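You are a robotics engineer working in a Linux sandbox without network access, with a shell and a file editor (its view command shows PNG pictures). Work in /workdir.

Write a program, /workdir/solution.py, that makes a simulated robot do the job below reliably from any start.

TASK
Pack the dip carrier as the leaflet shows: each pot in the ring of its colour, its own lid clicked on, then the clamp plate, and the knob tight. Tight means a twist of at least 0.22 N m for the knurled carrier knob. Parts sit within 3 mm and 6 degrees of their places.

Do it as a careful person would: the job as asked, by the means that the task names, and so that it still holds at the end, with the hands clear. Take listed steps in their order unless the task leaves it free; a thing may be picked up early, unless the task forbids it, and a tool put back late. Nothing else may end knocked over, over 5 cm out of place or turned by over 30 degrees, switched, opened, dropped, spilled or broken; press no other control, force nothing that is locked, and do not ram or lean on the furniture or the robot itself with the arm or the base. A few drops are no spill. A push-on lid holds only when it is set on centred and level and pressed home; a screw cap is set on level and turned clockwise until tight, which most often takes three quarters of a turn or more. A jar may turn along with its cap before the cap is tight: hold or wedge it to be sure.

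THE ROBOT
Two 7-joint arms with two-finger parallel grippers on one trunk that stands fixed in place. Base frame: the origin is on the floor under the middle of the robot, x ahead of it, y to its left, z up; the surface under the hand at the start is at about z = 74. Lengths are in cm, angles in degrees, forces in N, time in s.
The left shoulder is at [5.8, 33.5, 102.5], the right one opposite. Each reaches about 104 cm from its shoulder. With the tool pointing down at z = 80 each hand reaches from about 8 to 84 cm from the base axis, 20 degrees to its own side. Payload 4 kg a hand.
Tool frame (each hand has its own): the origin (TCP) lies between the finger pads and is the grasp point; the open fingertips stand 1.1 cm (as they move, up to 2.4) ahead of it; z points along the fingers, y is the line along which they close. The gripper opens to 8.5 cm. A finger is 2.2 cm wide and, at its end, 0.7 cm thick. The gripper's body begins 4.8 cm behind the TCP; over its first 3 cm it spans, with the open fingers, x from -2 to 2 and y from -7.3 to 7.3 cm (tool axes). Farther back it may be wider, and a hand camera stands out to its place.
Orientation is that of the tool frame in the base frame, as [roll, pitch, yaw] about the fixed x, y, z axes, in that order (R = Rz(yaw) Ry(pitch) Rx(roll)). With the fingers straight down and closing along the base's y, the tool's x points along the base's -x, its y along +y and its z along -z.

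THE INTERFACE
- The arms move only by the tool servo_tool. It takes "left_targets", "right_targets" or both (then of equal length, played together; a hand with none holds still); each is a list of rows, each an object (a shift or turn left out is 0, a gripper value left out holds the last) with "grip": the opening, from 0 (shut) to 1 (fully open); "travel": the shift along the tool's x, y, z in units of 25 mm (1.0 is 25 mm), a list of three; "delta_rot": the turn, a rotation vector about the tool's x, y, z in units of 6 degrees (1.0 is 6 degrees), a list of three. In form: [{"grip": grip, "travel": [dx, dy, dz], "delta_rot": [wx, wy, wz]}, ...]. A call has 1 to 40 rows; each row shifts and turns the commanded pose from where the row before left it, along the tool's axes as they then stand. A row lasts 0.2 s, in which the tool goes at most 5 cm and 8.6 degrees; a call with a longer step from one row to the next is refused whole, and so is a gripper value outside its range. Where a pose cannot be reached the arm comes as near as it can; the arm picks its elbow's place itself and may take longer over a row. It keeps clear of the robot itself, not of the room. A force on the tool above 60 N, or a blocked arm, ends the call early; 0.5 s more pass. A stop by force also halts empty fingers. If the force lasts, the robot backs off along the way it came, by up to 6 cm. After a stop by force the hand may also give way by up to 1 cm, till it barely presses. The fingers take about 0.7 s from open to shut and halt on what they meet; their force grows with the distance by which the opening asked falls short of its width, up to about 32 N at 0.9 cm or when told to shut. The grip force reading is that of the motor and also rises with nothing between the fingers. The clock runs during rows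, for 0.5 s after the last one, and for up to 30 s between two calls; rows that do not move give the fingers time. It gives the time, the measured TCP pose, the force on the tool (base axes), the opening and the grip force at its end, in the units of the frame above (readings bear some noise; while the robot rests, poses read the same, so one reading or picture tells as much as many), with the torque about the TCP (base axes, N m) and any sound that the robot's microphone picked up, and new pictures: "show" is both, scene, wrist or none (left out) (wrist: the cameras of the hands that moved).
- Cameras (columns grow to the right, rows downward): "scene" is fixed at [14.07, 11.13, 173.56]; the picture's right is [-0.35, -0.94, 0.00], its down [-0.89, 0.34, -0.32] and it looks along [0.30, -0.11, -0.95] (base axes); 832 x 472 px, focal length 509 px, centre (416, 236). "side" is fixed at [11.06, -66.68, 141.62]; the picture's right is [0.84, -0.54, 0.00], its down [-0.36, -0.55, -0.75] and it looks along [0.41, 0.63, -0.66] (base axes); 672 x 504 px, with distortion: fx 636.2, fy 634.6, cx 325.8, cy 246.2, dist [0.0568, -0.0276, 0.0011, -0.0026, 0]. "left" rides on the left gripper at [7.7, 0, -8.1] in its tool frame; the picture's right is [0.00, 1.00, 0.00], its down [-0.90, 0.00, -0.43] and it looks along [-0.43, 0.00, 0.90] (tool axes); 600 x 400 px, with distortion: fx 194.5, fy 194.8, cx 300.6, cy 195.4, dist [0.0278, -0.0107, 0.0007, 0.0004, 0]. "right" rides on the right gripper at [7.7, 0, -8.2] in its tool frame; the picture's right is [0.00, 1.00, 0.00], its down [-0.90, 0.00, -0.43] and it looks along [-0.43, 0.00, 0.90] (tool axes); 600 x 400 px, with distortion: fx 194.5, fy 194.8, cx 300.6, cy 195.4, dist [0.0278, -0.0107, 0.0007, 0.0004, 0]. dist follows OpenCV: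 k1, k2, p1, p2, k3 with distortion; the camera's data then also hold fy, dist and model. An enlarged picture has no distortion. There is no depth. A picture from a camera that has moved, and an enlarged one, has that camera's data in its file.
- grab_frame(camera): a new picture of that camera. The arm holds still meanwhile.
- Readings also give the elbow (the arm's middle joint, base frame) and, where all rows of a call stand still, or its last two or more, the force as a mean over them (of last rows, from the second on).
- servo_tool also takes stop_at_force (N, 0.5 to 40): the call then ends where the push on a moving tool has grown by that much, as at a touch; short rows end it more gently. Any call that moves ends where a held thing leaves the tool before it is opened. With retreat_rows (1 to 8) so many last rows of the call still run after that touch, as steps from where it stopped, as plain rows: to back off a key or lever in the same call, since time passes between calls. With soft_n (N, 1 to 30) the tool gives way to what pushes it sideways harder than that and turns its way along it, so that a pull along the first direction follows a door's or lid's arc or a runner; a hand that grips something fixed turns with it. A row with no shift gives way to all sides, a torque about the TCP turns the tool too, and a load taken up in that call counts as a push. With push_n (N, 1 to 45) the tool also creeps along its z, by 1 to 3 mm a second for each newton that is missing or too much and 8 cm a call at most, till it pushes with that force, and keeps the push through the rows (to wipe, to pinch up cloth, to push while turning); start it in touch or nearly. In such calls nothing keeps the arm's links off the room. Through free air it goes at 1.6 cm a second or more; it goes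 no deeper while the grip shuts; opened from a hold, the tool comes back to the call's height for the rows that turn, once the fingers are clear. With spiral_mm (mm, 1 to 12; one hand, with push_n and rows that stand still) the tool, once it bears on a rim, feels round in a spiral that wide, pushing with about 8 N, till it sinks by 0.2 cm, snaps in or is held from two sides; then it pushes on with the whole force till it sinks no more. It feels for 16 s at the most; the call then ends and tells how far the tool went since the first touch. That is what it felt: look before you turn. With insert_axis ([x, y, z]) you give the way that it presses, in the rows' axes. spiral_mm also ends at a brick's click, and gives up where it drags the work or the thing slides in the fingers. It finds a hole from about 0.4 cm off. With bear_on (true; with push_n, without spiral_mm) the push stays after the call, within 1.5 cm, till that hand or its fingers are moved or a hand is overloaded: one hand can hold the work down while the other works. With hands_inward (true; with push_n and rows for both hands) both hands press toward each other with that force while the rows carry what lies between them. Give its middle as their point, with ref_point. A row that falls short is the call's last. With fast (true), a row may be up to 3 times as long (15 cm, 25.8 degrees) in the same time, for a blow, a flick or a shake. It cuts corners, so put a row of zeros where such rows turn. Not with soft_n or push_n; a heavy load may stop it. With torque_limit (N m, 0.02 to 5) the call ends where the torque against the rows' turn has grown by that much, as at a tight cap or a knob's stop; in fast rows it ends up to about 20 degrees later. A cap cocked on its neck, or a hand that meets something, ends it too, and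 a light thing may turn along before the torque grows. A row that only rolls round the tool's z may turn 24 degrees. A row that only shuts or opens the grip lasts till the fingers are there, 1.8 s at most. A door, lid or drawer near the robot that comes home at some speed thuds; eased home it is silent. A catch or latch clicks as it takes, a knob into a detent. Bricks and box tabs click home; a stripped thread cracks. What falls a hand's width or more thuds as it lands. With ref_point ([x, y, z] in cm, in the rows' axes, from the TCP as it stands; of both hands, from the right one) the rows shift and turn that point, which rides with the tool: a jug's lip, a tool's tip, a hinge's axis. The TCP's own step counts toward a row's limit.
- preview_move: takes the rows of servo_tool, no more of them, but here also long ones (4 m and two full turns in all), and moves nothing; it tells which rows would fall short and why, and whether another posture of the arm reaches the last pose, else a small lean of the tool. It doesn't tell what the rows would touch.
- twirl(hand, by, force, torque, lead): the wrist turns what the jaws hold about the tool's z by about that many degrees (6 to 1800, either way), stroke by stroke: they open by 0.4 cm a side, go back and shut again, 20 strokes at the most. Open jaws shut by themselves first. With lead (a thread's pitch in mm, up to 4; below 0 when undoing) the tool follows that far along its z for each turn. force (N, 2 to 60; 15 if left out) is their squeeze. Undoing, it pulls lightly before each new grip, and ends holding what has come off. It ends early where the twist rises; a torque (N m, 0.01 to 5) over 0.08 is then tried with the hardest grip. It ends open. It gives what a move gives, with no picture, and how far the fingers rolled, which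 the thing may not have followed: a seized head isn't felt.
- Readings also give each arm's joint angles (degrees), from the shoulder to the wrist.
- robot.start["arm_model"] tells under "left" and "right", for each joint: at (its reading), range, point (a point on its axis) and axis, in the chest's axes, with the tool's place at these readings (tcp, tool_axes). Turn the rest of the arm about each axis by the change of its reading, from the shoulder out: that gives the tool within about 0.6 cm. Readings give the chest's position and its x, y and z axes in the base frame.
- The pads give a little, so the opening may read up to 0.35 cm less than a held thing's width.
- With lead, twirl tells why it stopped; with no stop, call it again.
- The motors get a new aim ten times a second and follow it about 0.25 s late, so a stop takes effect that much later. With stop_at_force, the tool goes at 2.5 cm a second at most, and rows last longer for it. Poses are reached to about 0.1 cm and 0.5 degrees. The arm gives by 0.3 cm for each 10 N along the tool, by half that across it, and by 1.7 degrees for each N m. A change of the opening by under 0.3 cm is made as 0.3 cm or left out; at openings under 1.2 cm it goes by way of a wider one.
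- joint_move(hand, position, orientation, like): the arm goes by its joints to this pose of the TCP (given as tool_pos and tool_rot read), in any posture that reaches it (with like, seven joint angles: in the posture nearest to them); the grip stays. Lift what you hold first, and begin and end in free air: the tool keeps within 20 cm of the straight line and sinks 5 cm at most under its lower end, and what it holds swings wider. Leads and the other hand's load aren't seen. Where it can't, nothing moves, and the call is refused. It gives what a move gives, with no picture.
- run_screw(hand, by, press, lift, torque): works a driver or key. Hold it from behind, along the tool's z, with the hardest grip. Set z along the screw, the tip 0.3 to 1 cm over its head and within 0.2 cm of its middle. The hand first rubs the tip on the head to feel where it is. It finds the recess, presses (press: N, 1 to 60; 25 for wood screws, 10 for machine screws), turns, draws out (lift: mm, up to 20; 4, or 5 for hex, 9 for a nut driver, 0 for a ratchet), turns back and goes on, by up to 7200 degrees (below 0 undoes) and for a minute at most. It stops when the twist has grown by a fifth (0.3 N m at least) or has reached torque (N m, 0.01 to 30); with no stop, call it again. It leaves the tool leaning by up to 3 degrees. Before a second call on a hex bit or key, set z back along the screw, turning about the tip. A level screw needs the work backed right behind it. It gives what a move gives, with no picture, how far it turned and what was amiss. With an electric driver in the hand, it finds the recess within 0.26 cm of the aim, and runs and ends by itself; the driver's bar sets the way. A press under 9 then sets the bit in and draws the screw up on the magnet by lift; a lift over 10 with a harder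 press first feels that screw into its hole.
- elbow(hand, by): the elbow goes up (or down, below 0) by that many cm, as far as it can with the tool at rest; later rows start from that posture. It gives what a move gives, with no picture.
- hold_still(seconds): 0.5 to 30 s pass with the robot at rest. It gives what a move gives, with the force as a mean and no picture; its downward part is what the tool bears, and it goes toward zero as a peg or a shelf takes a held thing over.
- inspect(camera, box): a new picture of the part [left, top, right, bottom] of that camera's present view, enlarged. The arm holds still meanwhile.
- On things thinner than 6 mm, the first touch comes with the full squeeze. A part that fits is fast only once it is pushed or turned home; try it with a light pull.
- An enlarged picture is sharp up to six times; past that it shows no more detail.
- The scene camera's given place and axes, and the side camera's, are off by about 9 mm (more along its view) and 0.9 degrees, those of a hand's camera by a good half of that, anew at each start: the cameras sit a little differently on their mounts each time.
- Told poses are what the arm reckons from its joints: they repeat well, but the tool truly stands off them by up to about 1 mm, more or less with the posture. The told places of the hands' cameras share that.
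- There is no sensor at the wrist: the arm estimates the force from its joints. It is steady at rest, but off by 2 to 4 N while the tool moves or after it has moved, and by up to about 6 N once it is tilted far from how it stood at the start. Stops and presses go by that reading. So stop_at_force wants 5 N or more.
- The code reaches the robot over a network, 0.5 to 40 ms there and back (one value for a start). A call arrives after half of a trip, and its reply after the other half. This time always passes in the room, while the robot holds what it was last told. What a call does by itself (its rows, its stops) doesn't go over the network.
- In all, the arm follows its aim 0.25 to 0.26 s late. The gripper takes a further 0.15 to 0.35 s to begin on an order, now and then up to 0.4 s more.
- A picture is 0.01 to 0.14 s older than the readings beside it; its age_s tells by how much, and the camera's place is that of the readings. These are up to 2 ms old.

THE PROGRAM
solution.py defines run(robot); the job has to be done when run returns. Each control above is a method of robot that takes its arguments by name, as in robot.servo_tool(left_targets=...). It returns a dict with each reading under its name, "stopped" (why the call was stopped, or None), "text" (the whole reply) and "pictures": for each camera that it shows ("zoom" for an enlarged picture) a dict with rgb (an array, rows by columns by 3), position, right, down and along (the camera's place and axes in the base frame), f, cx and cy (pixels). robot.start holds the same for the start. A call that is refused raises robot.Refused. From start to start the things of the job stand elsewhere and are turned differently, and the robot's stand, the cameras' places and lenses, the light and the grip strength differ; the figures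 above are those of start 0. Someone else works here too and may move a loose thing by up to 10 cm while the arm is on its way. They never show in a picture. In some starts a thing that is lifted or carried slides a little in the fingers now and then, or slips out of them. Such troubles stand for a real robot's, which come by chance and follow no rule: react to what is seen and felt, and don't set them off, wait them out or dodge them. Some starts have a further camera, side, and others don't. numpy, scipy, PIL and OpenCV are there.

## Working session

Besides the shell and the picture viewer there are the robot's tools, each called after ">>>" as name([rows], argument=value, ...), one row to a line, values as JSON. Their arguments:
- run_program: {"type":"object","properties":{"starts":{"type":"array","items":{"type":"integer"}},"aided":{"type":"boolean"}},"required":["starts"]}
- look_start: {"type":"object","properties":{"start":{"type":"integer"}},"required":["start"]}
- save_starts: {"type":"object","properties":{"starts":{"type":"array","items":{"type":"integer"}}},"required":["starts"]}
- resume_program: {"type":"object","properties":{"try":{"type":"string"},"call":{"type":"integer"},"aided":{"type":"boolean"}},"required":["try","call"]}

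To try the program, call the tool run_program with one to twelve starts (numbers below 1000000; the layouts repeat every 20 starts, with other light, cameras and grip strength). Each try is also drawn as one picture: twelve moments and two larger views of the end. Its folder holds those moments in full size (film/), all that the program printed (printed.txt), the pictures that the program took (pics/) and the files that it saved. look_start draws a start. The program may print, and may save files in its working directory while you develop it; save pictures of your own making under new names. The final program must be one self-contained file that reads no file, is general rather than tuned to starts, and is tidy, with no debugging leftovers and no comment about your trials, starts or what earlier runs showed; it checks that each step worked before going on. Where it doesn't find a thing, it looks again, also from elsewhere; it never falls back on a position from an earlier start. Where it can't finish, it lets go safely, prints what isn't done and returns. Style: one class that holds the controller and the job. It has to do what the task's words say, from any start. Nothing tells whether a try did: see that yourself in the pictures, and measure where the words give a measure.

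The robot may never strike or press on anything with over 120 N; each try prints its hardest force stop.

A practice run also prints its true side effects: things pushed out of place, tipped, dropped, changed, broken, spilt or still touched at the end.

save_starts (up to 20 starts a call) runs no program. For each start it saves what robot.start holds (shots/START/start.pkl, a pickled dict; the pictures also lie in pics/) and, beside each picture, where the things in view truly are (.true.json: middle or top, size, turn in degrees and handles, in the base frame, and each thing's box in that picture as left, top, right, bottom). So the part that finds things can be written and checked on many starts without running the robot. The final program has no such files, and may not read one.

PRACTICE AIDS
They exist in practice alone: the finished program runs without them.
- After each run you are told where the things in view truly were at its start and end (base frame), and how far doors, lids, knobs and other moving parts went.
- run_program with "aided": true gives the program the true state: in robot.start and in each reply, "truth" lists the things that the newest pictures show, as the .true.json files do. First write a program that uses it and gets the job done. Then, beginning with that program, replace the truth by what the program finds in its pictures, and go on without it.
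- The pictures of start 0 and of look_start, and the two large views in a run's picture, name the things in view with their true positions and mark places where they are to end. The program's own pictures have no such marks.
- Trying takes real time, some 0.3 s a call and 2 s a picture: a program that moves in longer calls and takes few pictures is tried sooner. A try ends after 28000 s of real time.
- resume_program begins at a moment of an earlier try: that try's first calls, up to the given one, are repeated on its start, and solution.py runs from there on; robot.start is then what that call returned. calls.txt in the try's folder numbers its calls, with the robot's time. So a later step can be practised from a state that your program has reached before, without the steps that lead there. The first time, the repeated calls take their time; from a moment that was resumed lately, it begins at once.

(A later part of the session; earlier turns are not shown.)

```bash
cd /workdir && sed -n 900,1290p solution.py
```

```text
        if tilt_of(seen) < 3.5:
            seen = fit(moved(seen, rot=np.eye(3)), views, (1, 1, 0.4, 0, 0, 0), 0.15, others)
        self.note([seen], views, weight=6)
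        return seen if self.loose.get(name) is seen else None

    # ------------------------------------------------------------ picking up

    def cost(self, hand, name, pos, rot):
        """How ill a tool pose suits: by the arm's reach, the room about it, and what was tried there in vain."""
        camera, wrist, reach = pos + rot @ CAMERA, pos - WRIST * rot[:, 2], stretch(hand, pos, rot)
        nearest = min(reach, stretch(hand, pos - rot[:, 2] * 7, rot))
        twist = SIDES[hand] * (yaw_of(hand, pos, rot) - yaw_at(hand, pos, 0))
        width = GRIPS[name[0]][0] + SPARE
        over_ground = clearance(pos, rot, width, self.ground(pos))
        return (8 * max(1.3 - clearance(pos, rot, width, self.around(name)), 0)
                + 8 * max(0.3 - over_ground, 0) + 40 * max(-1.2 - over_ground, 0)
                + 0.5 * max(wrist_bend(hand, pos + UP * 10, rot) - 105, 0)
                + abs(twist - 80) / 100 + 0.5 * max(30 - twist, twist - 300, 0)
                + 8 * abs(rot[2, 1]) + 0.5 * max(pos[2] + 6 - camera[2], 0)
                + sum(0.5 * max(20 - x, x - self.carrier.pos[0] - 17, 0) for x in (camera[0], wrist[0]))
                + 0.5 * max(28 - nearest, reach - 68, 0) + 8 * max(26 - nearest, reach - 70.5, 0)
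                + sum(4 for h, p, r in self.shunned
                      if h == hand and flat_distance(p, pos) < 2 and np.abs(r - rot).max() < 0.35)
                + sum(5 * (line @ rot[:, 1]) ** 4 for p, line in self.blocked if flat_distance(p, pos) < 2))

    def best_yaw(self, hand, part, hold):
        """The cost and yaw of the best tool pose at a part."""
        yaws = [yaw_at(hand, part.pos, twist) for twist in range(30, 301, 6)]
        return min((self.cost(hand, (part.kind, part.colour), *tool_pose(part, hold, yaw)), yaw) for yaw in yaws)

    def best_turn(self, hand, name, hold):
        """The cost and tool pose for laying a toppled part down anew, where some part was taken away."""
        options = []
        for spot, _ in self.taken_at or [(self.loose[name].pos, None)]:
            room = min(flat_distance(spot, body.pos) - footprint(body) for body in self.around(name))
            for twist in range(75, 286, 15):
                rot = attitude(yaw_at(hand, spot, twist)) @ turn([0, TURN_LEAN, 0])
                pos = resting(name[0], spot, rot @ hold.rot, self.table() + BOARD).pos - rot @ hold.pos
                options.append((self.cost(hand, name, pos, rot) + 4 * max(4.5 - room, 0), pos, rot))
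        return min(options, key=lambda option: option[0])

    def plan(self, name):
        """The hand, hold and yaw that suit both where the part lies and where it goes next."""
        part, best = self.loose[name], (np.inf,)
        tilt = tilt_of(part)
        leans = range(-28, 29, 4) if tilt < TOPPLED else range(62, 91, 7) if tilt < 125 else [90 + TURN_LEAN]
        options = [(bool(lean) + abs(lean) / (4 * GRIPS[part.kind][1]) + 0.3 * max(-SIDES[hand] * part.pos[1], 0),
                    hand, lean) for hand in SIDES for lean in leans]
        for extra, hand, lean in sorted(options):
            if extra < best[0]:
                hold = planned_hold(part.kind, lean)
                cost, yaw = self.best_yaw(hand, part, hold)
                if extra + cost < best[0]:
                    then = (self.best_yaw(hand, self.seat(name), hold) if tilt < TOPPLED
                            else self.best_turn(hand, name, hold))
                    best = min(best, (extra + cost + then[0], hand, hold, yaw), key=lambda option: option[0])
        return best[1:]

    def approach(self, name):
        """Bring the open fingers just over a part; gives it as seen from there, and the pose to take it in."""
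        last = None
        for _ in range(4):
            self.search([name], last)
            if name not in self.loose:
                raise RuntimeError("it wasn't found")
            part = self.loose[name]
            width, depth = GRIPS[part.kind]
            hand, hold, yaw = self.plan(name)
            self.use(hand)
            pos, rot = tool_pose(part, hold, yaw)
            self.shunned.append((hand, pos, rot))
            self.travel(pos - rot[:, 2] * 11 - rot[:, 0], rot, within=2)
            self.grip(width + SPARE)
            views = [self.look(part.pos, 10)]
            seen = self.refit(name, views, 0.9)
            if seen and angle(seen.rot[:, 2], part.rot[:, 2]) < 20:
                pos, rot = tool_pose(seen, hold, yaw)
                self.move(pos - rot[:, 2] * 6.5, rot)
                if self.feel(pos - rot[:, 2] * (depth + 1.1), force=10, pace=0.5) > 0.8:
                    raise RuntimeError("the fingers didn't get down to it")
                self.play([STILL])
                views.append(self.look(seen.pos - seen.rot[:, 2], 7 if part.kind == "plate" else 4.5))
                seen = self.refit(name, views, 0.4)
                if seen and angle(seen.rot[:, 2], part.rot[:, 2]) < 25:
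                    return seen, tool_pose(seen, hold, yaw)
            last = part.pos
        raise RuntimeError("it wasn't seen well enough to take it")

    def pick(self, name):
        """Take a part; where a finger lands on something beside it, try again from other sides."""
        for _ in range(4):
            part, (pos, rot) = self.approach(name)
            width, depth = GRIPS[part.kind]
            self.move(pos - rot[:, 2] * (depth + 0.5), rot, pace=1.0, within=0.2)
            self.shunned.pop()
            free = self.reading("force")[2]
            short = self.feel(pos, force=7)
            if short < (0.7 if 45 < tilt_of(part) < 135 else 0.3):
                if short > 0.3:
                    self.move(pos - rot[:, 2] * (short + 0.25), within=0.15)
                self.grip(0)
                if abs(self.width() - width) < 0.4 and self.reading("force")[2] - free < 9:
                    self.taken_at.append(self.pose())
                    self.hold(part)
                    return
                self.grip(width + SPARE)
            self.blocked.append((pos, rot[:, 1]))
        raise RuntimeError("the fingers didn't get hold of it")

    def hold(self, part):
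        """Note where the part is in the tool's frame."""
        pos, rot = self.pose()
        self.held = moved(part, rot.T @ (part.pos - pos), rot.T @ part.rot)

    def in_hand(self):
        pos, rot = self.pose()
        return moved(self.held, pos + rot @ self.held.pos, rot @ self.held.rot)

    def let_go(self):
        part = self.in_hand()
        self.loose[part.kind, part.colour] = part
        self.held = None
        self.grip(GRIPS[part.kind][0] + SPARE)

    # ------------------------------------------------------------ setting down

    def seat(self, name):
        """A part as it is to sit on the carrier."""
        kind, colour = name
        ring = RINGS[self.rings[COLOURS.index(colour)]] if colour else np.zeros(3)
        return make_body(kind, self.carrier.pos + self.carrier.rot @ ring + UP * SEATS[kind], colour=colour)

    def carry(self, goal, end):
        """Lift the held part and carry it till the TCP is over the goal: above the pots, round the post."""
        (pos, rot), centre = self.pose(), self.carrier.pos
        a, b = (complex(*(p - centre)[:2]) for p in (pos, goal))
        s = np.linspace(0, 1, 25)
        way = a + s * (b - a)
        inner, outer = np.minimum([abs(b), abs(a)], BASE_RADIUS)
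        round_post = self.held.colour and min(inner, outer) > RING_CIRCLE - 2
        if round_post and np.abs(way).min() < min(inner, outer) - 0.3:
            way = np.r_[a, (outer + s * (inner - outer)) * np.exp(1j * (np.angle(a) + s * np.angle(b / a))), b]
        hang = min(z_range(moved(self.held, r @ self.held.pos, r @ self.held.rot))[0] for r in (rot, end))
        height = (SEATS["lid"] if round_post else POST_HEIGHT) + 1.4 - hang
        way = centre + np.column_stack(np.broadcast_arrays(way.real, way.imag, height))
        self.move(np.r_[pos[:2], max(way[0, 2], pos[2])], pace=1.0)
        self.move(way[-1], end, via=way[1:-1], pace=2.0)

    def sight(self):
        """Measure the held part and the carrier in one picture."""
        part = self.in_hand()
        view = self.look((part.pos + self.carrier.pos + UP * 2) / 2, 11)
        seen = fit(part, [view], (0.4, 0.06, 0.5, 1.5, 8, 0), 0.8, frame=self.pose()[1])
        if seen.score < 0.45:
            raise RuntimeError("it wasn't seen in the fingers")
        rot = self.pose()[1]
        self.hold(moved(seen, rot=swing(seen.rot[:, 2], -rot[:, 2]) @ seen.rot)
                  if angle(seen.rot[:, 2], -rot[:, 2]) < 1.5 else seen)
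        mark, *cover = self.fixed()[-1:] if part.kind == "knob" else self.fixed()
        found = fit(mark, [view], (0.5, 0.5, 0, 0, 0, 2 if mark is self.carrier else 0), 0.5, [seen] + cover)
        if found.score < 0.45:
            raise RuntimeError("the carrier isn't where it was")
        self.carrier = moved(self.carrier, self.carrier.pos + found.pos - mark.pos,
                             found.rot @ mark.rot.T @ self.carrier.rot)

    def set_on(self, name):
        """Carry the held part to its seat, lower it into place and let go; if it sticks, measure it anew."""
        kind = name[0]
        entry, rest = ENTRIES[kind]
        yaw = self.best_yaw(self.hand, self.seat(name), self.held)[1]
        pos, rot = tool_pose(self.seat(name), self.held, yaw)
        self.shunned.append((self.hand, pos, rot))
        for tries in (4, 16):
            self.carry(pos - attitude(yaw)[:, 0] * (6.0 if kind == "plate" else 0), rot)
            self.sight()
            pos, rot = tool_pose(self.seat(name), self.held, yaw)
            self.move(pos + UP * (entry + 0.5), rot, via=[np.r_[pos[:2], self.pose()[0][2]]], pace=1.0, within=0.12)
            self.sounds, self.screwed = "", 0.0
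            if self.lower(pos + UP * rest, rot, -0.12 if kind == "lid" else 0.25, tries):
                self.let_go()
                return
        raise RuntimeError("it didn't go into its place")

    def lower(self, pos, rot, past, tries):
        """Feel down to a place, aiming that far past it; where the part stands on an edge, try a little beside."""
        place = pos
        for count in range(tries):
            if self.feel(place - UP * past, force=7, pace=0.15) - past < 0.3:
                return True
            place = pos + turn(UP * 137.5 * count) @ [0.055 * np.sqrt(count), 0, 0]
            self.move(np.r_[place[:2], self.pose()[0][2] + 0.4], rot, within=0.07)
        return False

    def turn_over(self, name):
        """Lay a part down with the tool leaning: from its side it comes upright, from its top on its side."""
        pos, rot = self.best_turn(self.hand, name, self.held)[1:]
        self.shunned.append((self.hand, pos, rot))
        self.lay_down(pos, rot)

    def lay_down(self, pos, rot):
        self.carry(pos, rot)
        self.move(pos + UP * 1.2, pace=1.0)
        self.feel(pos - UP, force=6, pace=0.2)
        self.let_go()

    def put_back(self):
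        """Set what the fingers still hold down where it was taken, and let go."""
        if self.held and abs(self.width() - GRIPS[self.held.kind][0]) < 0.5:
            self.lay_down(*self.taken_at[-1])
        elif self.held:
            self.let_go()

    def on_seat(self, name, play):
        """Look whether a part lies level on its seat, and at most that much too high."""
        seat = self.seat(name)
        if name not in self.loose or flat_distance(self.loose[name].pos, seat.pos) > 1:
            return False
        radius = 7 if seat.kind == "plate" else 5.5
        cover = [body for body in self.around(name) if body.pos[2] > seat.pos[2] - 0.2]
        self.rise(seat.pos[2] + 8)
        for twist in (None, 60, 150, 240):
            if twist is None and np.linalg.norm(self.pose()[0] - seat.pos) > 10:
                continue
            view = self.look_down(seat.pos - UP, 10, radius, twist, 0) if twist else self.look(seat.pos - UP, radius)
            seen = fit(moved(seat, seat.pos + UP * (play - 0.3)), [view], (0.5, 0.5, 0.5, 5, 5, 0), 0.6, cover)
            if seen.score > 0.45:
                self.loose[name] = seen
                centred = flat_distance(seen.pos, seat.pos) < (0.9 if seat.kind == "knob" else 0.3)
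                if centred and -0.4 < seen.pos[2] - seat.pos[2] < play and tilt_of(seen) < 4:
                    return True
        return False

    # ------------------------------------------------------------ fastening

    def press(self, top, force):
        """Press on a spot with the shut fingertips; gives how much higher it was than thought.

        The push begins just over the spot and doesn't let up, so that a lid goes right home as it snaps.
        """
        pos = top + UP * tip_reach(0)
        if stretch(self.hand, pos, attitude(0)) > 70:
            self.use("left" if self.hand == "right" else "right")
        if flat_distance(self.pose()[0], pos) > 3:
            self.travel(pos + UP * 6, self.upright(pos, 90))
        here, rot = self.aim()
        self.move(pos + UP * 1.5, swing(-rot[:, 2], UP) @ rot, via=[np.r_[here[:2], pos[2] + 1.5]], pace=1.5)
        self.grip(0)
        self.feel(pos + UP * 0.4, force=6)
        self.push(force, 2.4)
        high = self.pose()[0][2] - pos[2]
        self.rise(pos[2] + 4)
        self.grip(FULL_OPENING)
        return high

    def click(self, name):
        """Press a lid home, until it is heard to snap."""
        for force in (30, 42):
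            high = self.press(self.seat(name).pos, force)
            if "snap" in self.sounds and high < 0.35:
                self.clicked.append(name)
                return
        raise RuntimeError("it didn't click on")

    def stroke(self, span, torque):
        """Turn the knob clockwise and let go; gives whether the torque stopped it, and the twist it then bore.

        The torque reading shifts as the arm moves, so the twist is its drop as the jaws open.
        """
        width = GRIPS["knob"][0]
        pos = self.seat(("knob", None)).pos + UP * (tip_reach(width) - GRIPS["knob"][1])
        middle = yaw_at(self.hand, pos, 175)
        self.move(pos + UP * KNOB_PITCH * span / 360, attitude(middle + span / 2), pace=1.0, within=0.25)
        self.grip(0)
        if abs(self.width() - width) > 0.4:
            raise RuntimeError("the fingers didn't get hold of it")
        stopped = self.play(self.rows_to([pos], attitude(middle - span / 2 + 12)), torque_limit=torque)
        self.play(self.rows_to([pos], turn(UP * -12) @ self.aim()[1]) + [STILL] * 2)
        self.screwed += KNOB_PITCH * (middle + span / 2 - yaw_of(self.hand, *self.pose())) / 360
        held = self.reading("moment")[2]
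        self.grip(width + SPARE)
        return bool(stopped), held - self.reading("moment")[2]

    def tighten(self):
        """Run the knob down its whole thread in long strokes; then short ones have to find it firm again and again.

        A lid that pops under the plate may slacken it, so more strokes follow then.
        """
        top = self.seat(("knob", None)).pos
        if np.linalg.norm(self.pose()[0] - top) > 4:
            self.travel(top + UP * 5, self.upright(top, 175))
            self.grip(GRIPS["knob"][0] + SPARE)
        twists, free, quiet = [], 0, 0
        for _ in range(60):
            pops = self.sounds.count("pop")
            stopped, twist = self.stroke(*(SHORT_STROKE if twists else LONG_STROKE))
            quiet = quiet + 1 if self.sounds.count("pop") == pops else 0
            firm = self.screwed > ENTRIES["knob"][1] and (stopped or twist > TIGHT_TORQUE)
            free = 0 if firm else free + 1
            if free > 1:
                twists = []
            elif not free:
                twists.append(twist)
                if len(twists) >= (5 if quiet >= 3 else 9) and max(twists[1:]) > TIGHT_TORQUE:
                    return
        raise RuntimeError("it didn't get tight")

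    def snaps_missing(self):
        """A lid may pop under the plate and snap shut again; gives by how many the pops heard are ahead."""
        return self.sounds.count("pop") - self.sounds.count("snap")

    def clamp(self):
        """Tighten the knob. Where a snap is missing, press all lids; if one was loose, tighten the knob anew."""
        for _ in range(3):
            self.tighten()
            missing = self.snaps_missing()
            if missing <= 0:
                return
            for colour in COLOURS:
                top = self.seat(("lid", colour)).pos
                self.press(top + 0.6 * unit((top - self.carrier.pos) * [1, 1, 0]), 30)
            if self.snaps_missing() == missing:
                return
        raise RuntimeError("a lid keeps coming loose under the plate")

    # ------------------------------------------------------------ the job

    def get_ready(self):
        """Measure each hand's camera on the carrier, and look for all parts."""
        for self.hand in SIDES:
            self.park()
        for hand in SIDES:
            if hand not in self.tints:
                self.use(hand)
                self.find_carrier()
        self.search(STEPS)

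    def next_part(self):
        """The nearest part of the leaflet's present step; one that keeps failing waits till there is more room."""
        def burden(name):
            distance = flat_distance(self.loose[name].pos, self.carrier.pos) if name in self.loose else 100
            return distance + 15 * max(self.setbacks[name] - 1, 0) * (distance > BASE_RADIUS)

        left = [name for name in STEPS if name not in self.packed]
        return min((name for name in left if name[0] == left[0][0] and self.setbacks[name] < ATTEMPTS),
                   key=burden, default=None)

    def pack(self, name):
        """One attempt at a step; a part that an earlier one left on its seat isn't taken up again."""
        kind = name[0]
        if (kind == "lid" and name not in self.clicked) or not self.on_seat(name, ENTRIES[kind][1] + 0.3):
            self.pick(name)
            if angle(self.held.rot[:, 2], -UP) > 45:
                self.turn_over(name)
                raise RuntimeError("it had toppled and was turned")
            self.set_on(name)
            if kind == "lid":
                self.click(name)
        if kind == "knob":
            self.clamp()
        if not self.on_seat(name, 0.3):
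            raise RuntimeError("it doesn't sit in its place")
        self.packed.append(name)
        del self.loose[name]
        self.shunned, self.blocked = [], []

    def attempt(self, what, *actions):
        """Do the actions in turn; gives whether all of them worked."""
        try:
            for action in actions:
                action()
        except (RuntimeError, ValueError, self.robot.Refused) as trouble:
            print(f"{what}: {trouble}")
            self.aims.clear()
            return False
        return True

    def run(self):
        ready = worked = any(self.attempt("looking", self.get_ready) for _ in range(ATTEMPTS))
        while ready and (name := self.next_part()):
            recovery = [] if worked else [self.put_back, self.find_carrier]
            worked = self.attempt(label(name), *recovery, lambda: self.pack(name))
            self.setbacks[name] += not worked
        self.attempt("letting go", self.put_back)
        for self.hand in (self.hand, *SIDES):
            self.attempt("parking", self.park)
        left = [label(name) for name in STEPS if name not in self.packed]
        print("not done: " + ", ".join(left) if left else "the carrier is packed")


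def run(robot):
    Packer(robot).run()
```

```bash
cd /workdir && cp solution.py final_v4.py && cp vis.py vis_v8.py && cp ctl.py ctl_v8.py
```

```text
(no output)
```

>>> run_program(starts=[750000,750001,750002,750003,750004,750005,750006,750007,750008,750009])

```text
start 750000: the program ran to its end; ended at 781 s after 431 calls; force stops 0; side effects: none; picture: runs/073_start750000/film.png
truly, at the start (base frame, cm): slate dip carrier middle [43.4, 0.9, 78.5], turned 1.0 degrees; red dip pot middle [33.2, -17.3, 76.8], turned 67.0 degrees; yellow dip pot middle [45.4, 21.1, 76.8], turned 92.0 degrees; green dip pot middle [38.3, 18.6, 76.8], turned 64.0 degrees; blue dip pot middle [44.6, -33.4, 76.8], turned -136.0 degrees; white dip pot middle [36.1, 29.8, 76.8], turned 92.0 degrees; clamp plate middle [56.6, -18.5, 75.6], turned 90.0 degrees; red dip lid middle [54.4, 21.5, 75.3], turned 92.0 degrees; yellow dip lid middle [42.5, -18.6, 75.3], turned -17.0 degrees; green dip lid middle [54.1, 30.5, 75.3], turned 92.0 degrees; blue dip lid middle [45.1, 30.1, 75.3], turned 92.0 degrees; white dip lid middle [54.0, -33.8, 75.3], turned 31.0 degrees; knurled carrier knob middle [33.6, -31.5, 76.0], turned 54.0 degrees; dip lid board middle [47.8, -24.0, 74.4], turned -90.0 degrees; dip pot board middle [47.2, 28.2, 74.4], turned -88.0 degrees; dip carrier leaflet middle [77.8, -6.9, 87.3], turned -85.0 degrees
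truly, at the end (base frame, cm): slate dip carrier middle [43.4, 0.9, 78.5], turned 1.0 degrees; red dip pot middle [43.6, -5.9, 77.6], turned 24.0 degrees; yellow dip pot middle [49.9, -1.0, 77.6], turned 130.0 degrees; green dip pot middle [47.4, 6.4, 77.6], turned 56.0 degrees; blue dip pot middle [39.4, 6.3, 77.6], turned -112.0 degrees; white dip pot middle [37.0, -1.2, 77.6], turned 39.0 degrees; clamp plate middle [43.5, 0.9, 80.7], turned 116.0 degrees; red dip lid middle [43.6, -5.9, 79.3], turned 108.0 degrees; yellow dip lid middle [49.9, -1.0, 79.4], turned -3.0 degrees; green dip lid middle [47.3, 6.4, 79.3], turned 75.0 degrees; blue dip lid middle [39.4, 6.3, 79.3], turned 83.0 degrees; white dip lid middle [37.0, -1.2, 79.3], turned 125.0 degrees; knurled carrier knob middle [43.4, 0.9, 82.8], turned 4.0 degrees; dip pot board middle [47.2, 28.2, 74.4], turned -88.0 degrees; dip lid board middle [47.8, -24.0, 74.4], turned -90.0 degrees
red lid: it slipped out of the fingers
the carrier is packed

start 750001: the program ran to its end; ended at 779 s after 422 calls; force stops 0; side effects: none; picture: runs/073_start750001/film.png
truly, at the start (base frame, cm): slate dip carrier middle [52.6, 1.1, 78.5], turned -91.0 degrees; red dip pot middle [37.0, -14.6, 76.6], turned -132.0 degrees; yellow dip pot middle [52.9, 19.0, 76.8], turned 86.0 degrees; green dip pot middle [41.8, 19.0, 76.8], turned 90.0 degrees; blue dip pot middle [60.8, -36.2, 76.8], turned 48.0 degrees; white dip pot middle [43.4, 28.2, 76.8], turned -46.0 degrees; clamp plate middle [61.6, -18.5, 75.6], turned 90.0 degrees; red dip lid middle [59.8, 19.0, 75.3], turned 90.0 degrees; yellow dip lid middle [50.0, -17.0, 75.3], turned 90.0 degrees; green dip lid middle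 [59.7, 31.7, 75.3], turned 8.0 degrees; blue dip lid middle [50.8, 28.0, 75.3], turned 90.0 degrees; white dip lid middle [39.1, -28.6, 75.3], turned 168.0 degrees; knurled carrier knob middle [47.3, -34.7, 76.0], turned 67.0 degrees; dip pot board middle [52.8, 26.0, 74.4], turned -90.0 degrees; dip lid board middle [52.8, -24.0, 74.4], turned -90.0 degrees; dip carrier leaflet middle [84.4, 2.2, 87.3], turned -79.0 degrees
truly, at the end (base frame, cm): slate dip carrier middle [49.8, 2.0, 78.5], turned -93.0 degrees; red dip pot middle [43.1, 2.3, 77.6], turned -164.0 degrees; yellow dip pot middle [47.4, -4.3, 77.6], turned 80.0 degrees; green dip pot middle [55.1, -2.2, 77.6], turned 56.0 degrees; blue dip pot middle [55.5, 5.7, 77.6], turned 46.0 degrees; white dip pot middle [48.0, 8.7, 77.6], turned -53.0 degrees; clamp plate middle [49.8, 2.0, 80.7], turned 114.0 degrees; red dip lid middle [43.1, 2.3, 79.4], turned 23.0 degrees; yellow dip lid middle [47.4, -4.2, 79.3], turned 105.0 degrees; green dip lid middle [55.1, -2.2, 79.3], turned 3.0 degrees; blue dip lid middle [55.5, 5.7, 79.4], turned 61.0 degrees; white dip lid middle [48.0, 8.7, 79.3], turned 165.0 degrees; knurled carrier knob middle [49.8, 2.0, 82.8], turned 2.0 degrees; dip pot board middle [52.8, 26.0, 74.4], turned -90.0 degrees; dip lid board middle [52.8, -24.0, 74.4], turned -90.0 degrees
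the carrier is packed

start 750002: the program ran to its end; ended at 745 s after 411 calls; force stops 0; side effects: none; picture: runs/073_start750002/film.png
truly, at the start (base frame, cm): slate dip carrier middle [51.7, 1.4, 78.5], turned -91.0 degrees; red dip pot middle [38.9, -18.3, 76.8], turned -91.0 degrees; yellow dip pot middle [48.9, 16.7, 76.8], turned -104.0 degrees; green dip pot middle [41.8, 19.0, 76.8], turned 90.0 degrees; blue dip pot middle [48.4, -25.0, 76.8], turned -89.0 degrees; white dip pot middle [42.2, 31.5, 76.8], turned -133.0 degrees; clamp plate middle [61.6, -18.3, 75.6], turned 92.0 degrees; red dip lid middle [62.2, 17.1, 75.3], turned -73.0 degrees; yellow dip lid middle [49.9, -17.2, 75.3], turned 92.0 degrees; green dip lid middle [59.8, 30.1, 75.3], turned 69.0 degrees; blue dip lid middle [51.0, 31.4, 75.3], turned -158.0 degrees; white dip lid middle [49.6, -35.0, 75.3], turned -16.0 degrees; knurled carrier knob middle [35.0, -28.7, 75.2], turned 167.0 degrees; dip lid board middle [53.0, -24.1, 74.4], turned -88.0 degrees; dip pot board middle [52.8, 26.0, 74.4], turned -90.0 degrees
truly, at the end (base frame, cm): slate dip carrier middle [51.7, 1.4, 78.5], turned -91.0 degrees; red dip pot middle [44.9, 1.5, 77.6], turned -74.0 degrees; yellow dip pot middle [49.5, -5.0, 77.6], turned -100.0 degrees; green dip pot middle [57.1, -2.8, 77.6], turned 54.0 degrees; blue dip pot middle [57.3, 5.2, 77.6], turned -106.0 degrees; white dip pot middle [49.8, 7.9, 77.6], turned -106.0 degrees; clamp plate middle [51.7, 1.4, 80.7], turned 115.0 degrees; red dip lid middle [45.0, 1.5, 79.3], turned -66.0 degrees; yellow dip lid middle [49.5, -5.0, 79.3], turned 105.0 degrees; green dip lid middle [57.1, -2.8, 79.4],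 turned 20.0 degrees; blue dip lid middle [57.3, 5.2, 79.3], turned 175.0 degrees; white dip lid middle [49.8, 7.9, 79.3], turned -7.0 degrees; knurled carrier knob middle [51.7, 1.4, 82.8], turned 98.0 degrees; dip pot board middle [52.8, 26.0, 74.4], turned -90.0 degrees; dip lid board middle [53.0, -24.1, 74.4], turned -88.0 degrees
the carrier is packed

start 750003: the program ran to its end; ended at 736 s after 399 calls; force stops 0; side effects: none; picture: runs/073_start750003/film.png
truly, at the start (base frame, cm): slate dip carrier middle [42.8, 1.0, 78.5], turned -90.0 degrees; red dip pot middle [28.9, -13.3, 76.8], turned 11.0 degrees; yellow dip pot middle [42.7, 15.4, 76.8], turned 85.0 degrees; green dip pot middle [31.8, 19.0, 76.8], turned 90.0 degrees; blue dip pot middle [32.8, -35.1, 76.8], turned 125.0 degrees; white dip pot middle [31.8, 26.1, 76.8], turned -61.0 degrees; clamp plate middle [51.6, -18.5, 75.6], turned 90.0 degrees; red dip lid middle [52.3, 18.3, 75.3], turned 57.0 degrees; yellow dip lid middle [40.0, -17.0, 75.3], turned 90.0 degrees; green dip lid middle [49.8, 28.0, 75.3], turned 90.0 degrees; blue dip lid middle [40.8, 28.0, 75.3], turned 90.0 degrees; white dip lid middle [24.0, -21.4, 74.5], turned -176.0 degrees; knurled carrier knob middle [53.1, -27.4, 76.0], turned 175.0 degrees; dip pot board middle [42.8, 26.0, 74.4], turned -90.0 degrees; dip lid board middle [42.8, -24.0, 74.4], turned -90.0 degrees; dip carrier leaflet middle [71.3, -2.8, 87.3], turned -85.0 degrees
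truly, at the end (base frame, cm): slate dip carrier middle [42.8, 1.0, 78.5], turned -90.0 degrees; red dip pot middle [36.1, 1.0, 77.6], turned 18.0 degrees; yellow dip pot middle [40.8, -5.5, 77.6], turned 62.0 degrees; green dip pot middle [48.3, -3.1, 77.6], turned 68.0 degrees; blue dip pot middle [48.4, 4.9, 77.6], turned 128.0 degrees; white dip pot middle [40.7, 7.5, 77.6], turned -74.0 degrees; clamp plate middle [42.8, 0.9, 80.7], turned 115.0 degrees; red dip lid middle [36.1, 1.0, 79.3], turned -9.0 degrees; yellow dip lid middle [40.8, -5.4, 79.3], turned 103.0 degrees; green dip lid middle [48.3, -3.1, 79.4], turned 50.0 degrees; blue dip lid middle [48.4, 4.9, 79.3], turned 65.0 degrees; white dip lid middle [40.7, 7.5, 79.4], turned -30.0 degrees; knurled carrier knob middle [42.8, 1.0, 82.8], turned 124.0 degrees; dip pot board middle [42.8, 26.0, 74.4], turned -90.0 degrees; dip lid board middle [42.8, -24.0, 74.4], turned -90.0 degrees; tea towel middle [71.7, 51.9, 76.2], its own corners [[73.0, 65.5, 74.1], [65.9, 51.3, 74.1], [79.4, 40.5, 74.1], [73.9, 48.9, 79.4]], 19% lying open
the carrier is packed

start 750004: the program ran to its end; ended at 729 s after 406 calls; force stops 0; side effects: none; picture: runs/073_start750004/film.png
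truly, at the start (base frame, cm): slate dip carrier middle [52.8, 1.0, 78.5], turned -90.0 degrees; red dip pot middle [44.2, -17.9, 76.8], turned -94.0 degrees; yellow dip pot middle [50.9, 16.1, 76.8], turned -150.0 degrees; green dip pot middle [43.2, 21.1, 76.8], turned -57.0 degrees; blue dip pot middle [44.0, -30.8, 76.8], turned 11.0 degrees; white dip pot middle [41.1, 28.2, 76.8], turned 88.0 degrees; clamp plate middle [62.4, -18.2, 75.6], turned 90.0 degrees; red dip lid middle [58.9, 18.7, 75.3], turned 88.0 degrees; yellow dip lid middle [50.8, -16.6, 75.3], turned 90.0 degrees; green dip lid middle [59.1, 27.7, 75.3], turned 88.0 degrees; blue dip lid middle [50.0, 30.8, 75.3], turned 166.0 degrees; white dip lid middle [55.5, -35.9, 75.3], turned 73.0 degrees; knurled carrier knob middle [34.2, -25.3, 75.2], turned 156.0 degrees; dip pot board middle [52.1, 25.9, 74.4], turned -92.0 degrees; dip lid board middle [53.5, -23.7, 74.4], turned -90.0 degrees; dip carrier leaflet middle [81.3, 2.5, 87.3], turned -89.0 degrees
truly, at the end (base frame, cm): slate dip carrier middle [52.8, 1.0, 78.5], turned -90.0 degrees; red dip pot middle [46.1, 1.0, 77.6], turned -100.0 degrees; yellow dip pot middle [50.8, -5.3, 77.6], turned -170.0 degrees; green dip pot middle [58.3, -3.0, 77.6], turned -92.0 degrees; blue dip pot middle [58.3, 5.0, 77.6], turned 56.0 degrees; white dip pot middle [50.8, 7.6, 77.6], turned 67.0 degrees; clamp plate middle [52.9, 1.1, 80.7], turned 105.0 degrees; red dip lid middle [46.1, 1.0, 79.3], turned 95.0 degrees; yellow dip lid middle [50.8, -5.3, 79.4], turned 102.0 degrees; green dip lid middle [58.3, -3.0, 79.3], turned 47.0 degrees; blue dip lid middle [58.3, 5.0, 79.3], turned 135.0 degrees; white dip lid middle [50.8,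 7.5, 79.3], turned 81.0 degrees; knurled carrier knob middle [52.8, 1.0, 82.8], turned 83.0 degrees; dip pot board middle [52.1, 25.9, 74.4], turned -92.0 degrees; dip lid board middle [53.5, -23.7, 74.4], turned -90.0 degrees
the carrier is packed

start 750005: the program ran to its end; ended at 745 s after 413 calls; force stops 0; side effects: none; picture: runs/073_start750005/film.png
truly, at the start (base frame, cm): slate dip carrier middle [45.5, 0.9, 78.5], turned -89.0 degrees; red dip pot middle [28.7, -16.4, 76.8], turned -144.0 degrees; yellow dip pot middle [42.1, 18.5, 76.8], turned -90.0 degrees; green dip pot middle [32.1, 22.7, 76.8], turned 166.0 degrees; blue dip pot middle [37.9, -33.0, 76.8], turned 4.0 degrees; white dip pot middle [30.8, 32.0, 76.8], turned -106.0 degrees; clamp plate middle [51.8, -18.3, 75.6], turned 90.0 degrees; red dip lid middle [49.8, 20.0, 75.3], turned 91.0 degrees; yellow dip lid middle [38.4, -14.0, 75.3], turned 1.0 degrees; green dip lid middle [50.3, 32.0, 75.3], turned 28.0 degrees; blue dip lid middle [40.8, 28.0, 75.3], turned -168.0 degrees; white dip lid middle [52.9, -41.9, 74.5], turned 69.0 degrees; knurled carrier knob middle [53.1, -29.4, 76.0], turned 175.0 degrees; dip pot board middle [42.6, 26.8, 74.4], turned -89.0 degrees; dip carrier leaflet middle [73.6, 1.0, 87.3], turned -84.0 degrees; dip lid board middle [43.1, -23.8, 74.4], turned -90.0 degrees
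truly, at the end (base frame, cm): slate dip carrier middle [45.5, 0.9, 78.5], turned -89.0 degrees; red dip pot middle [38.8, 0.7, 77.6], turned -134.0 degrees; yellow dip pot middle [43.7, -5.5, 77.6], turned -113.0 degrees; green dip pot middle [51.2, -3.0, 77.6], turned 130.0 degrees; blue dip pot middle [51.0, 5.0, 77.6], turned -58.0 degrees; white dip pot middle [43.4, 7.4, 77.6], turned -132.0 degrees; clamp plate middle [45.6, 0.9, 80.7], turned 119.0 degrees; red dip lid middle [38.8, 0.7, 79.3], turned 33.0 degrees; yellow dip lid middle [43.7, -5.5, 79.3], turned 12.0 degrees; green dip lid middle [51.2, -3.0, 79.3], turned -15.0 degrees; blue dip lid middle [51.0, 5.0, 79.3], turned 168.0 degrees; white dip lid middle [43.4, 7.4, 79.4], turned 87.0 degrees; knurled carrier knob middle [45.5, 0.9, 82.8], turned 122.0 degrees; dip pot board middle [42.6, 26.8, 74.4], turned -89.0 degrees; dip lid board middle [43.1, -23.8, 74.4], turned -90.0 degrees; tea towel middle [71.7, 51.9, 76.2], its own corners [[73.0, 65.5, 74.1], [65.9, 51.3, 74.1], [79.4, 40.5, 74.1], [74.0, 48.9, 79.4]], 19% lying open
the carrier is packed

start 750006: the program ran to its end; ended at 934 s after 533 calls; force stops 0; side effects: none; picture: runs/073_start750006/film.png
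truly, at the start (base frame, cm): slate dip carrier middle [45.9, -3.6, 78.5], turned -92.0 degrees; red dip pot middle [31.7, -20.0, 76.5], turned -78.0 degrees; yellow dip pot middle [45.6, 15.5, 76.8], turned 93.0 degrees; green dip pot middle [36.6, 15.1, 76.8], turned 93.0 degrees; blue dip pot middle [51.3, -33.0, 76.8], turned -178.0 degrees; white dip pot middle [36.2, 24.1, 76.8], turned 93.0 degrees; clamp plate middle [56.6, -23.5, 75.6], turned 90.0 degrees; red dip lid middle [54.6, 15.9, 75.3], turned 93.0 degrees; yellow dip lid middle [61.5, -34.3, 75.3], turned -89.0 degrees; green dip lid middle [54.2, 24.9, 75.3], turned 93.0 degrees; blue dip lid middle [43.2, 23.6, 75.3], turned -160.0 degrees; white dip lid middle [43.6, -34.7, 75.3], turned -86.0 degrees; knurled carrier knob middle [56.8, -40.4, 76.0], turned -1.0 degrees; dip lid board middle [47.8, -29.0, 74.4], turned -90.0 degrees; dip pot board middle [47.3, 22.6, 74.4], turned -87.0 degrees; dip carrier leaflet middle [76.8, 1.4, 87.3], turned -85.0 degrees
truly, at the end (base frame, cm): slate dip carrier middle [45.9, -3.6, 78.5], turned -91.0 degrees; red dip pot middle [39.1, -3.4, 77.6], turned -115.0 degrees; yellow dip pot middle [43.6, -10.0, 77.6], turned 68.0 degrees; green dip pot middle [51.4, -7.8, 77.6], turned 69.0 degrees; blue dip pot middle [51.5, 0.1, 77.6], turned 116.0 degrees; white dip pot middle [44.0, 2.9, 77.6], turned 96.0 degrees; clamp plate middle [45.9, -3.7, 80.7], turned 115.0 degrees; red dip lid middle [39.1, -3.4, 79.4], turned 64.0 degrees; yellow dip lid middle [43.6, -10.0, 79.3], turned -50.0 degrees; green dip lid middle [51.4, -7.8, 79.3], turned 147.0 degrees; blue dip lid middle [51.5, 0.1, 79.4], turned 179.0 degrees; white dip lid middle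 [44.1, 2.9, 79.4], turned -78.0 degrees; knurled carrier knob middle [45.9, -3.6, 82.8], turned 67.0 degrees; dip lid board middle [47.8, -29.0, 74.4], turned -90.0 degrees; dip pot board middle [47.3, 22.6, 74.4], turned -87.0 degrees
green lid: it slipped out of the fingers
white lid: it doesn't sit in its place
white lid: it doesn't sit in its place
white lid: it doesn't sit in its place
knob: the carrier isn't where it was
the carrier is packed

start 750007: the program ran to its end; ended at 754 s after 418 calls; force stops 0; side effects: none; picture: runs/073_start750007/film.png
truly, at the start (base frame, cm): slate dip carrier middle [52.8, 1.0, 78.5], turned -90.0 degrees; red dip pot middle [40.0, -13.6, 76.8], turned -104.0 degrees; yellow dip pot middle [48.1, 16.2, 76.8], turned -177.0 degrees; green dip pot middle [40.9, 17.9, 76.8], turned 168.0 degrees; blue dip pot middle [58.0, -37.6, 76.6], turned -101.0 degrees; white dip pot middle [41.8, 28.0, 76.8], turned 90.0 degrees; clamp plate middle [61.6, -18.5, 75.6], turned 90.0 degrees; red dip lid middle [62.3, 16.8, 75.3], turned 67.0 degrees; yellow dip lid middle [50.0, -17.0, 75.3], turned 90.0 degrees; green dip lid middle [62.4, 25.7, 75.3], turned 52.0 degrees; blue dip lid middle [48.9, 27.7, 75.3], turned 165.0 degrees; white dip lid middle [45.4, -35.2, 75.3], turned 41.0 degrees; knurled carrier knob middle [60.8, -28.5, 76.0], turned 140.0 degrees; dip lid board middle [52.8, -24.0, 74.4], turned -90.0 degrees; dip pot board middle [52.8, 26.0, 74.4], turned -90.0 degrees
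truly, at the end (base frame, cm): slate dip carrier middle [52.8, 1.0, 78.5], turned -90.0 degrees; red dip pot middle [46.1, 1.0, 77.6], turned -93.0 degrees; yellow dip pot middle [50.6, -5.4, 77.6], turned -175.0 degrees; green dip pot middle [58.4, -3.0, 77.6], turned 141.0 degrees; blue dip pot middle [58.3, 4.9, 77.6], turned -152.0 degrees; white dip pot middle [50.8, 7.5, 77.6], turned 93.0 degrees; clamp plate middle [52.9, 1.0, 80.7], turned 112.0 degrees; red dip lid middle [46.1, 1.0, 79.3], turned 75.0 degrees; yellow dip lid middle [50.6, -5.4, 79.3], turned 104.0 degrees; green dip lid middle [58.4, -3.0, 79.4], turned 13.0 degrees; blue dip lid middle [58.3, 4.9, 79.3], turned 139.0 degrees; white dip lid middle [50.8, 7.5, 79.4], turned 50.0 degrees; knurled carrier knob middle [52.8, 1.0, 82.8], turned 66.0 degrees; dip pot board middle [52.8, 26.0, 74.4], turned -90.0 degrees; dip lid board middle [52.8, -24.0, 74.4], turned -90.0 degrees
the carrier is packed

start 750008: the program ran to its end; ended at 837 s after 457 calls; force stops 0; side effects: none; picture: runs/073_start750008/film.png
truly, at the start (base frame, cm): slate dip carrier middle [42.0, 6.1, 78.5], turned -90.0 degrees; red dip pot middle [27.2, -9.3, 76.6], turned 125.0 degrees; yellow dip pot middle [42.7, 22.4, 76.8], turned -64.0 degrees; green dip pot middle [32.4, 23.5, 76.8], turned 90.0 degrees; blue dip pot middle [24.0, -26.6, 76.0], turned 96.0 degrees; white dip pot middle [32.3, 32.5, 76.8], turned 90.0 degrees; clamp plate middle [52.0, -13.7, 75.6], turned 89.0 degrees; red dip lid middle [51.7, 22.0, 75.3], turned -15.0 degrees; yellow dip lid middle [40.7, -10.3, 75.3], turned -104.0 degrees; green dip lid middle [50.6, 35.9, 75.3], turned -13.0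 degrees; blue dip lid middle [41.3, 32.5, 75.3], turned 90.0 degrees; white dip lid middle [43.9, -26.9, 75.3], turned -154.0 degrees; knurled carrier knob middle [51.1, -29.6, 76.0], turned 124.0 degrees; dip lid board middle [43.1, -19.1, 74.4], turned -91.0 degrees; dip pot board middle [43.3, 30.5, 74.4], turned -90.0 degrees; dip carrier leaflet middle [71.7, -3.4, 87.3], turned -88.0 degrees
truly, at the end (base frame, cm): slate dip carrier middle [42.0, 6.1, 78.5], turned -90.0 degrees; red dip pot middle [35.3, 6.1, 77.6], turned -74.0 degrees; yellow dip pot middle [40.0, -0.2, 77.6], turned -92.0 degrees; green dip pot middle [47.6, 2.1, 77.6], turned 62.0 degrees; blue dip pot middle [47.5, 10.0, 77.6], turned 86.0 degrees; white dip pot middle [40.0, 12.6, 77.6], turned 61.0 degrees; clamp plate middle [42.1, 6.1, 80.7], turned 114.0 degrees; red dip lid middle [35.3, 6.1, 79.3], turned -80.0 degrees; yellow dip lid middle [40.0, -0.2, 79.3], turned -100.0 degrees; green dip lid middle [47.6, 2.1, 79.3], turned 48.0 degrees; blue dip lid middle [47.5, 10.0, 79.4], turned 61.0 degrees; white dip lid middle [40.0, 12.6, 79.3], turned -158.0 degrees; knurled carrier knob middle [42.0, 6.1, 82.8], turned 76.0 degrees; dip pot board middle [43.3, 30.5, 74.4], turned -90.0 degrees; dip lid board middle [43.1, -19.1, 74.4], turned -91.0 degrees; tea towel middle [71.7, 56.9, 76.2], its own corners [[73.0, 70.5, 74.1], [65.9, 56.3, 74.1], [79.4, 45.5, 74.1], [74.0, 53.9, 79.4]], 19% lying open
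the carrier is packed

start 750009: the program ran to its end; ended at 819 s after 461 calls; force stops 0; side effects: none; picture: runs/073_start750009/film.png
truly, at the start (base frame, cm): slate dip carrier middle [47.1, -4.0, 78.5], turned 0.0 degrees; red dip pot middle [28.0, -21.9, 76.8], turned -63.0 degrees; yellow dip pot middle [34.4, 18.5, 76.8], turned 76.0 degrees; green dip pot middle [32.0, 10.8, 76.8], turned -83.0 degrees; blue dip pot middle [48.4, -34.6, 76.8], turned -62.0 degrees; white dip pot middle [31.7, 26.3, 76.8], turned -171.0 degrees; clamp plate middle [51.6, -23.8, 75.6], turned 88.0 degrees; red dip lid middle [50.1, 14.8, 75.3], turned 92.0 degrees; yellow dip lid middle [40.1, -21.9, 75.3], turned 88.0 degrees; green dip lid middle [49.7, 23.8, 75.3], turned 92.0 degrees; blue dip lid middle [41.0, 26.4, 75.3], turned -71.0 degrees; white dip lid middle [25.8, -31.4, 75.0], turned 165.0 degrees; knurled carrier knob middle [42.0, -42.6, 75.5], turned -170.0 degrees; dip lid board middle [42.6, -29.0, 74.4], turned -92.0 degrees; dip pot board middle [42.8, 21.5, 74.4], turned -88.0 degrees; dip carrier leaflet middle [73.9, -2.6, 87.3], turned -81.0 degrees
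truly, at the end (base frame, cm): slate dip carrier middle [47.1, -4.0, 78.5], turned 0.0 degrees; red dip pot middle [47.2, -10.9, 77.6], turned -109.0 degrees; yellow dip pot middle [53.7, -6.0, 77.6], turned 123.0 degrees; green dip pot middle [51.1, 1.5, 77.6], turned -76.0 degrees; blue dip pot middle [43.2, 1.5, 77.6], turned 20.0 degrees; white dip pot middle [40.7, -6.0, 77.6], turned 144.0 degrees; clamp plate middle [47.2, -4.0, 80.7], turned 112.0 degrees; red dip lid middle [47.2, -10.8, 79.3], turned 68.0 degrees; yellow dip lid middle [53.7, -6.0, 79.4], turned 130.0 degrees; green dip lid middle [51.1, 1.5, 79.3], turned 82.0 degrees; blue dip lid middle [43.2, 1.5, 79.4], turned -125.0 degrees; white dip lid middle [40.7, -6.0, 79.3], turned -73.0 degrees; knurled carrier knob middle [47.1, -4.0, 82.8], turned 153.0 degrees; dip lid board middle [42.6, -29.0, 74.4], turned -92.0 degrees; dip pot board middle [42.8, 21.5, 74.4], turned -88.0 degrees; tea towel middle [71.7, 46.9, 76.2], its own corners [[73.0, 60.5, 74.1], [65.9, 46.3, 74.1], [79.4, 35.5, 74.1], [74.0, 43.9, 79.4]], 19% lying open
blue pot: it slipped out of the fingers
white lid: the arm can't reach its place
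the carrier is packed
```

```bash
cd /workdir && ls runs/073_start750006 && ls runs/073_start750006/pics | wc -l && cat runs/073_start750006/printed.txt && grep -n -i -E "snap|pop|thud|left the|stopped" runs/073_start750006/calls.txt | head -60; head -5 runs/073_start750006/calls.txt; cat mont.py
```

```text
calls.txt
film
film.png
pics
printed.txt
solution.py
246
green lid: it slipped out of the fingers
white lid: it doesn't sit in its place
white lid: it doesn't sit in its place
white lid: it doesn't sit in its place
knob: the carrier isn't where it was
the carrier is packed
1 3.0 s servo_tool
2 5.9 s servo_tool
3 6.6 s servo_tool
4 9.8 s servo_tool
5 9.8 s inspect
import sys,cv2,numpy as np
def mont(files,out,cols=3,w=640,h=480):
    ims=[]
    for f in files:
        im=cv2.imread(f) if isinstance(f,str) else f
        s=min(w/im.shape[1],h/im.shape[0]); im=cv2.resize(im,None,fx=s,fy=s,interpolation=cv2.INTER_AREA if s<1 else cv2.INTER_CUBIC)
        c=np.zeros((h,w,3),np.uint8); c[:im.shape[0],:im.shape[1]]=im[:h,:w]
        if isinstance(f,str): cv2.putText(c,f.split('/')[-1],(4,14),0,.5,(0,255,255),1)
        ims.append(c)
    while len(ims)%cols: ims.append(ims[0]*0)
    cv2.imwrite(out,np.vstack([np.hstack(ims[i:i+cols]) for i in range(0,len(ims),cols)]))
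if __name__=='__main__':
    mont(sys.argv[5:],sys.argv[1],int(sys.argv[2]),int(sys.argv[3]),int(sys.argv[4]))
```

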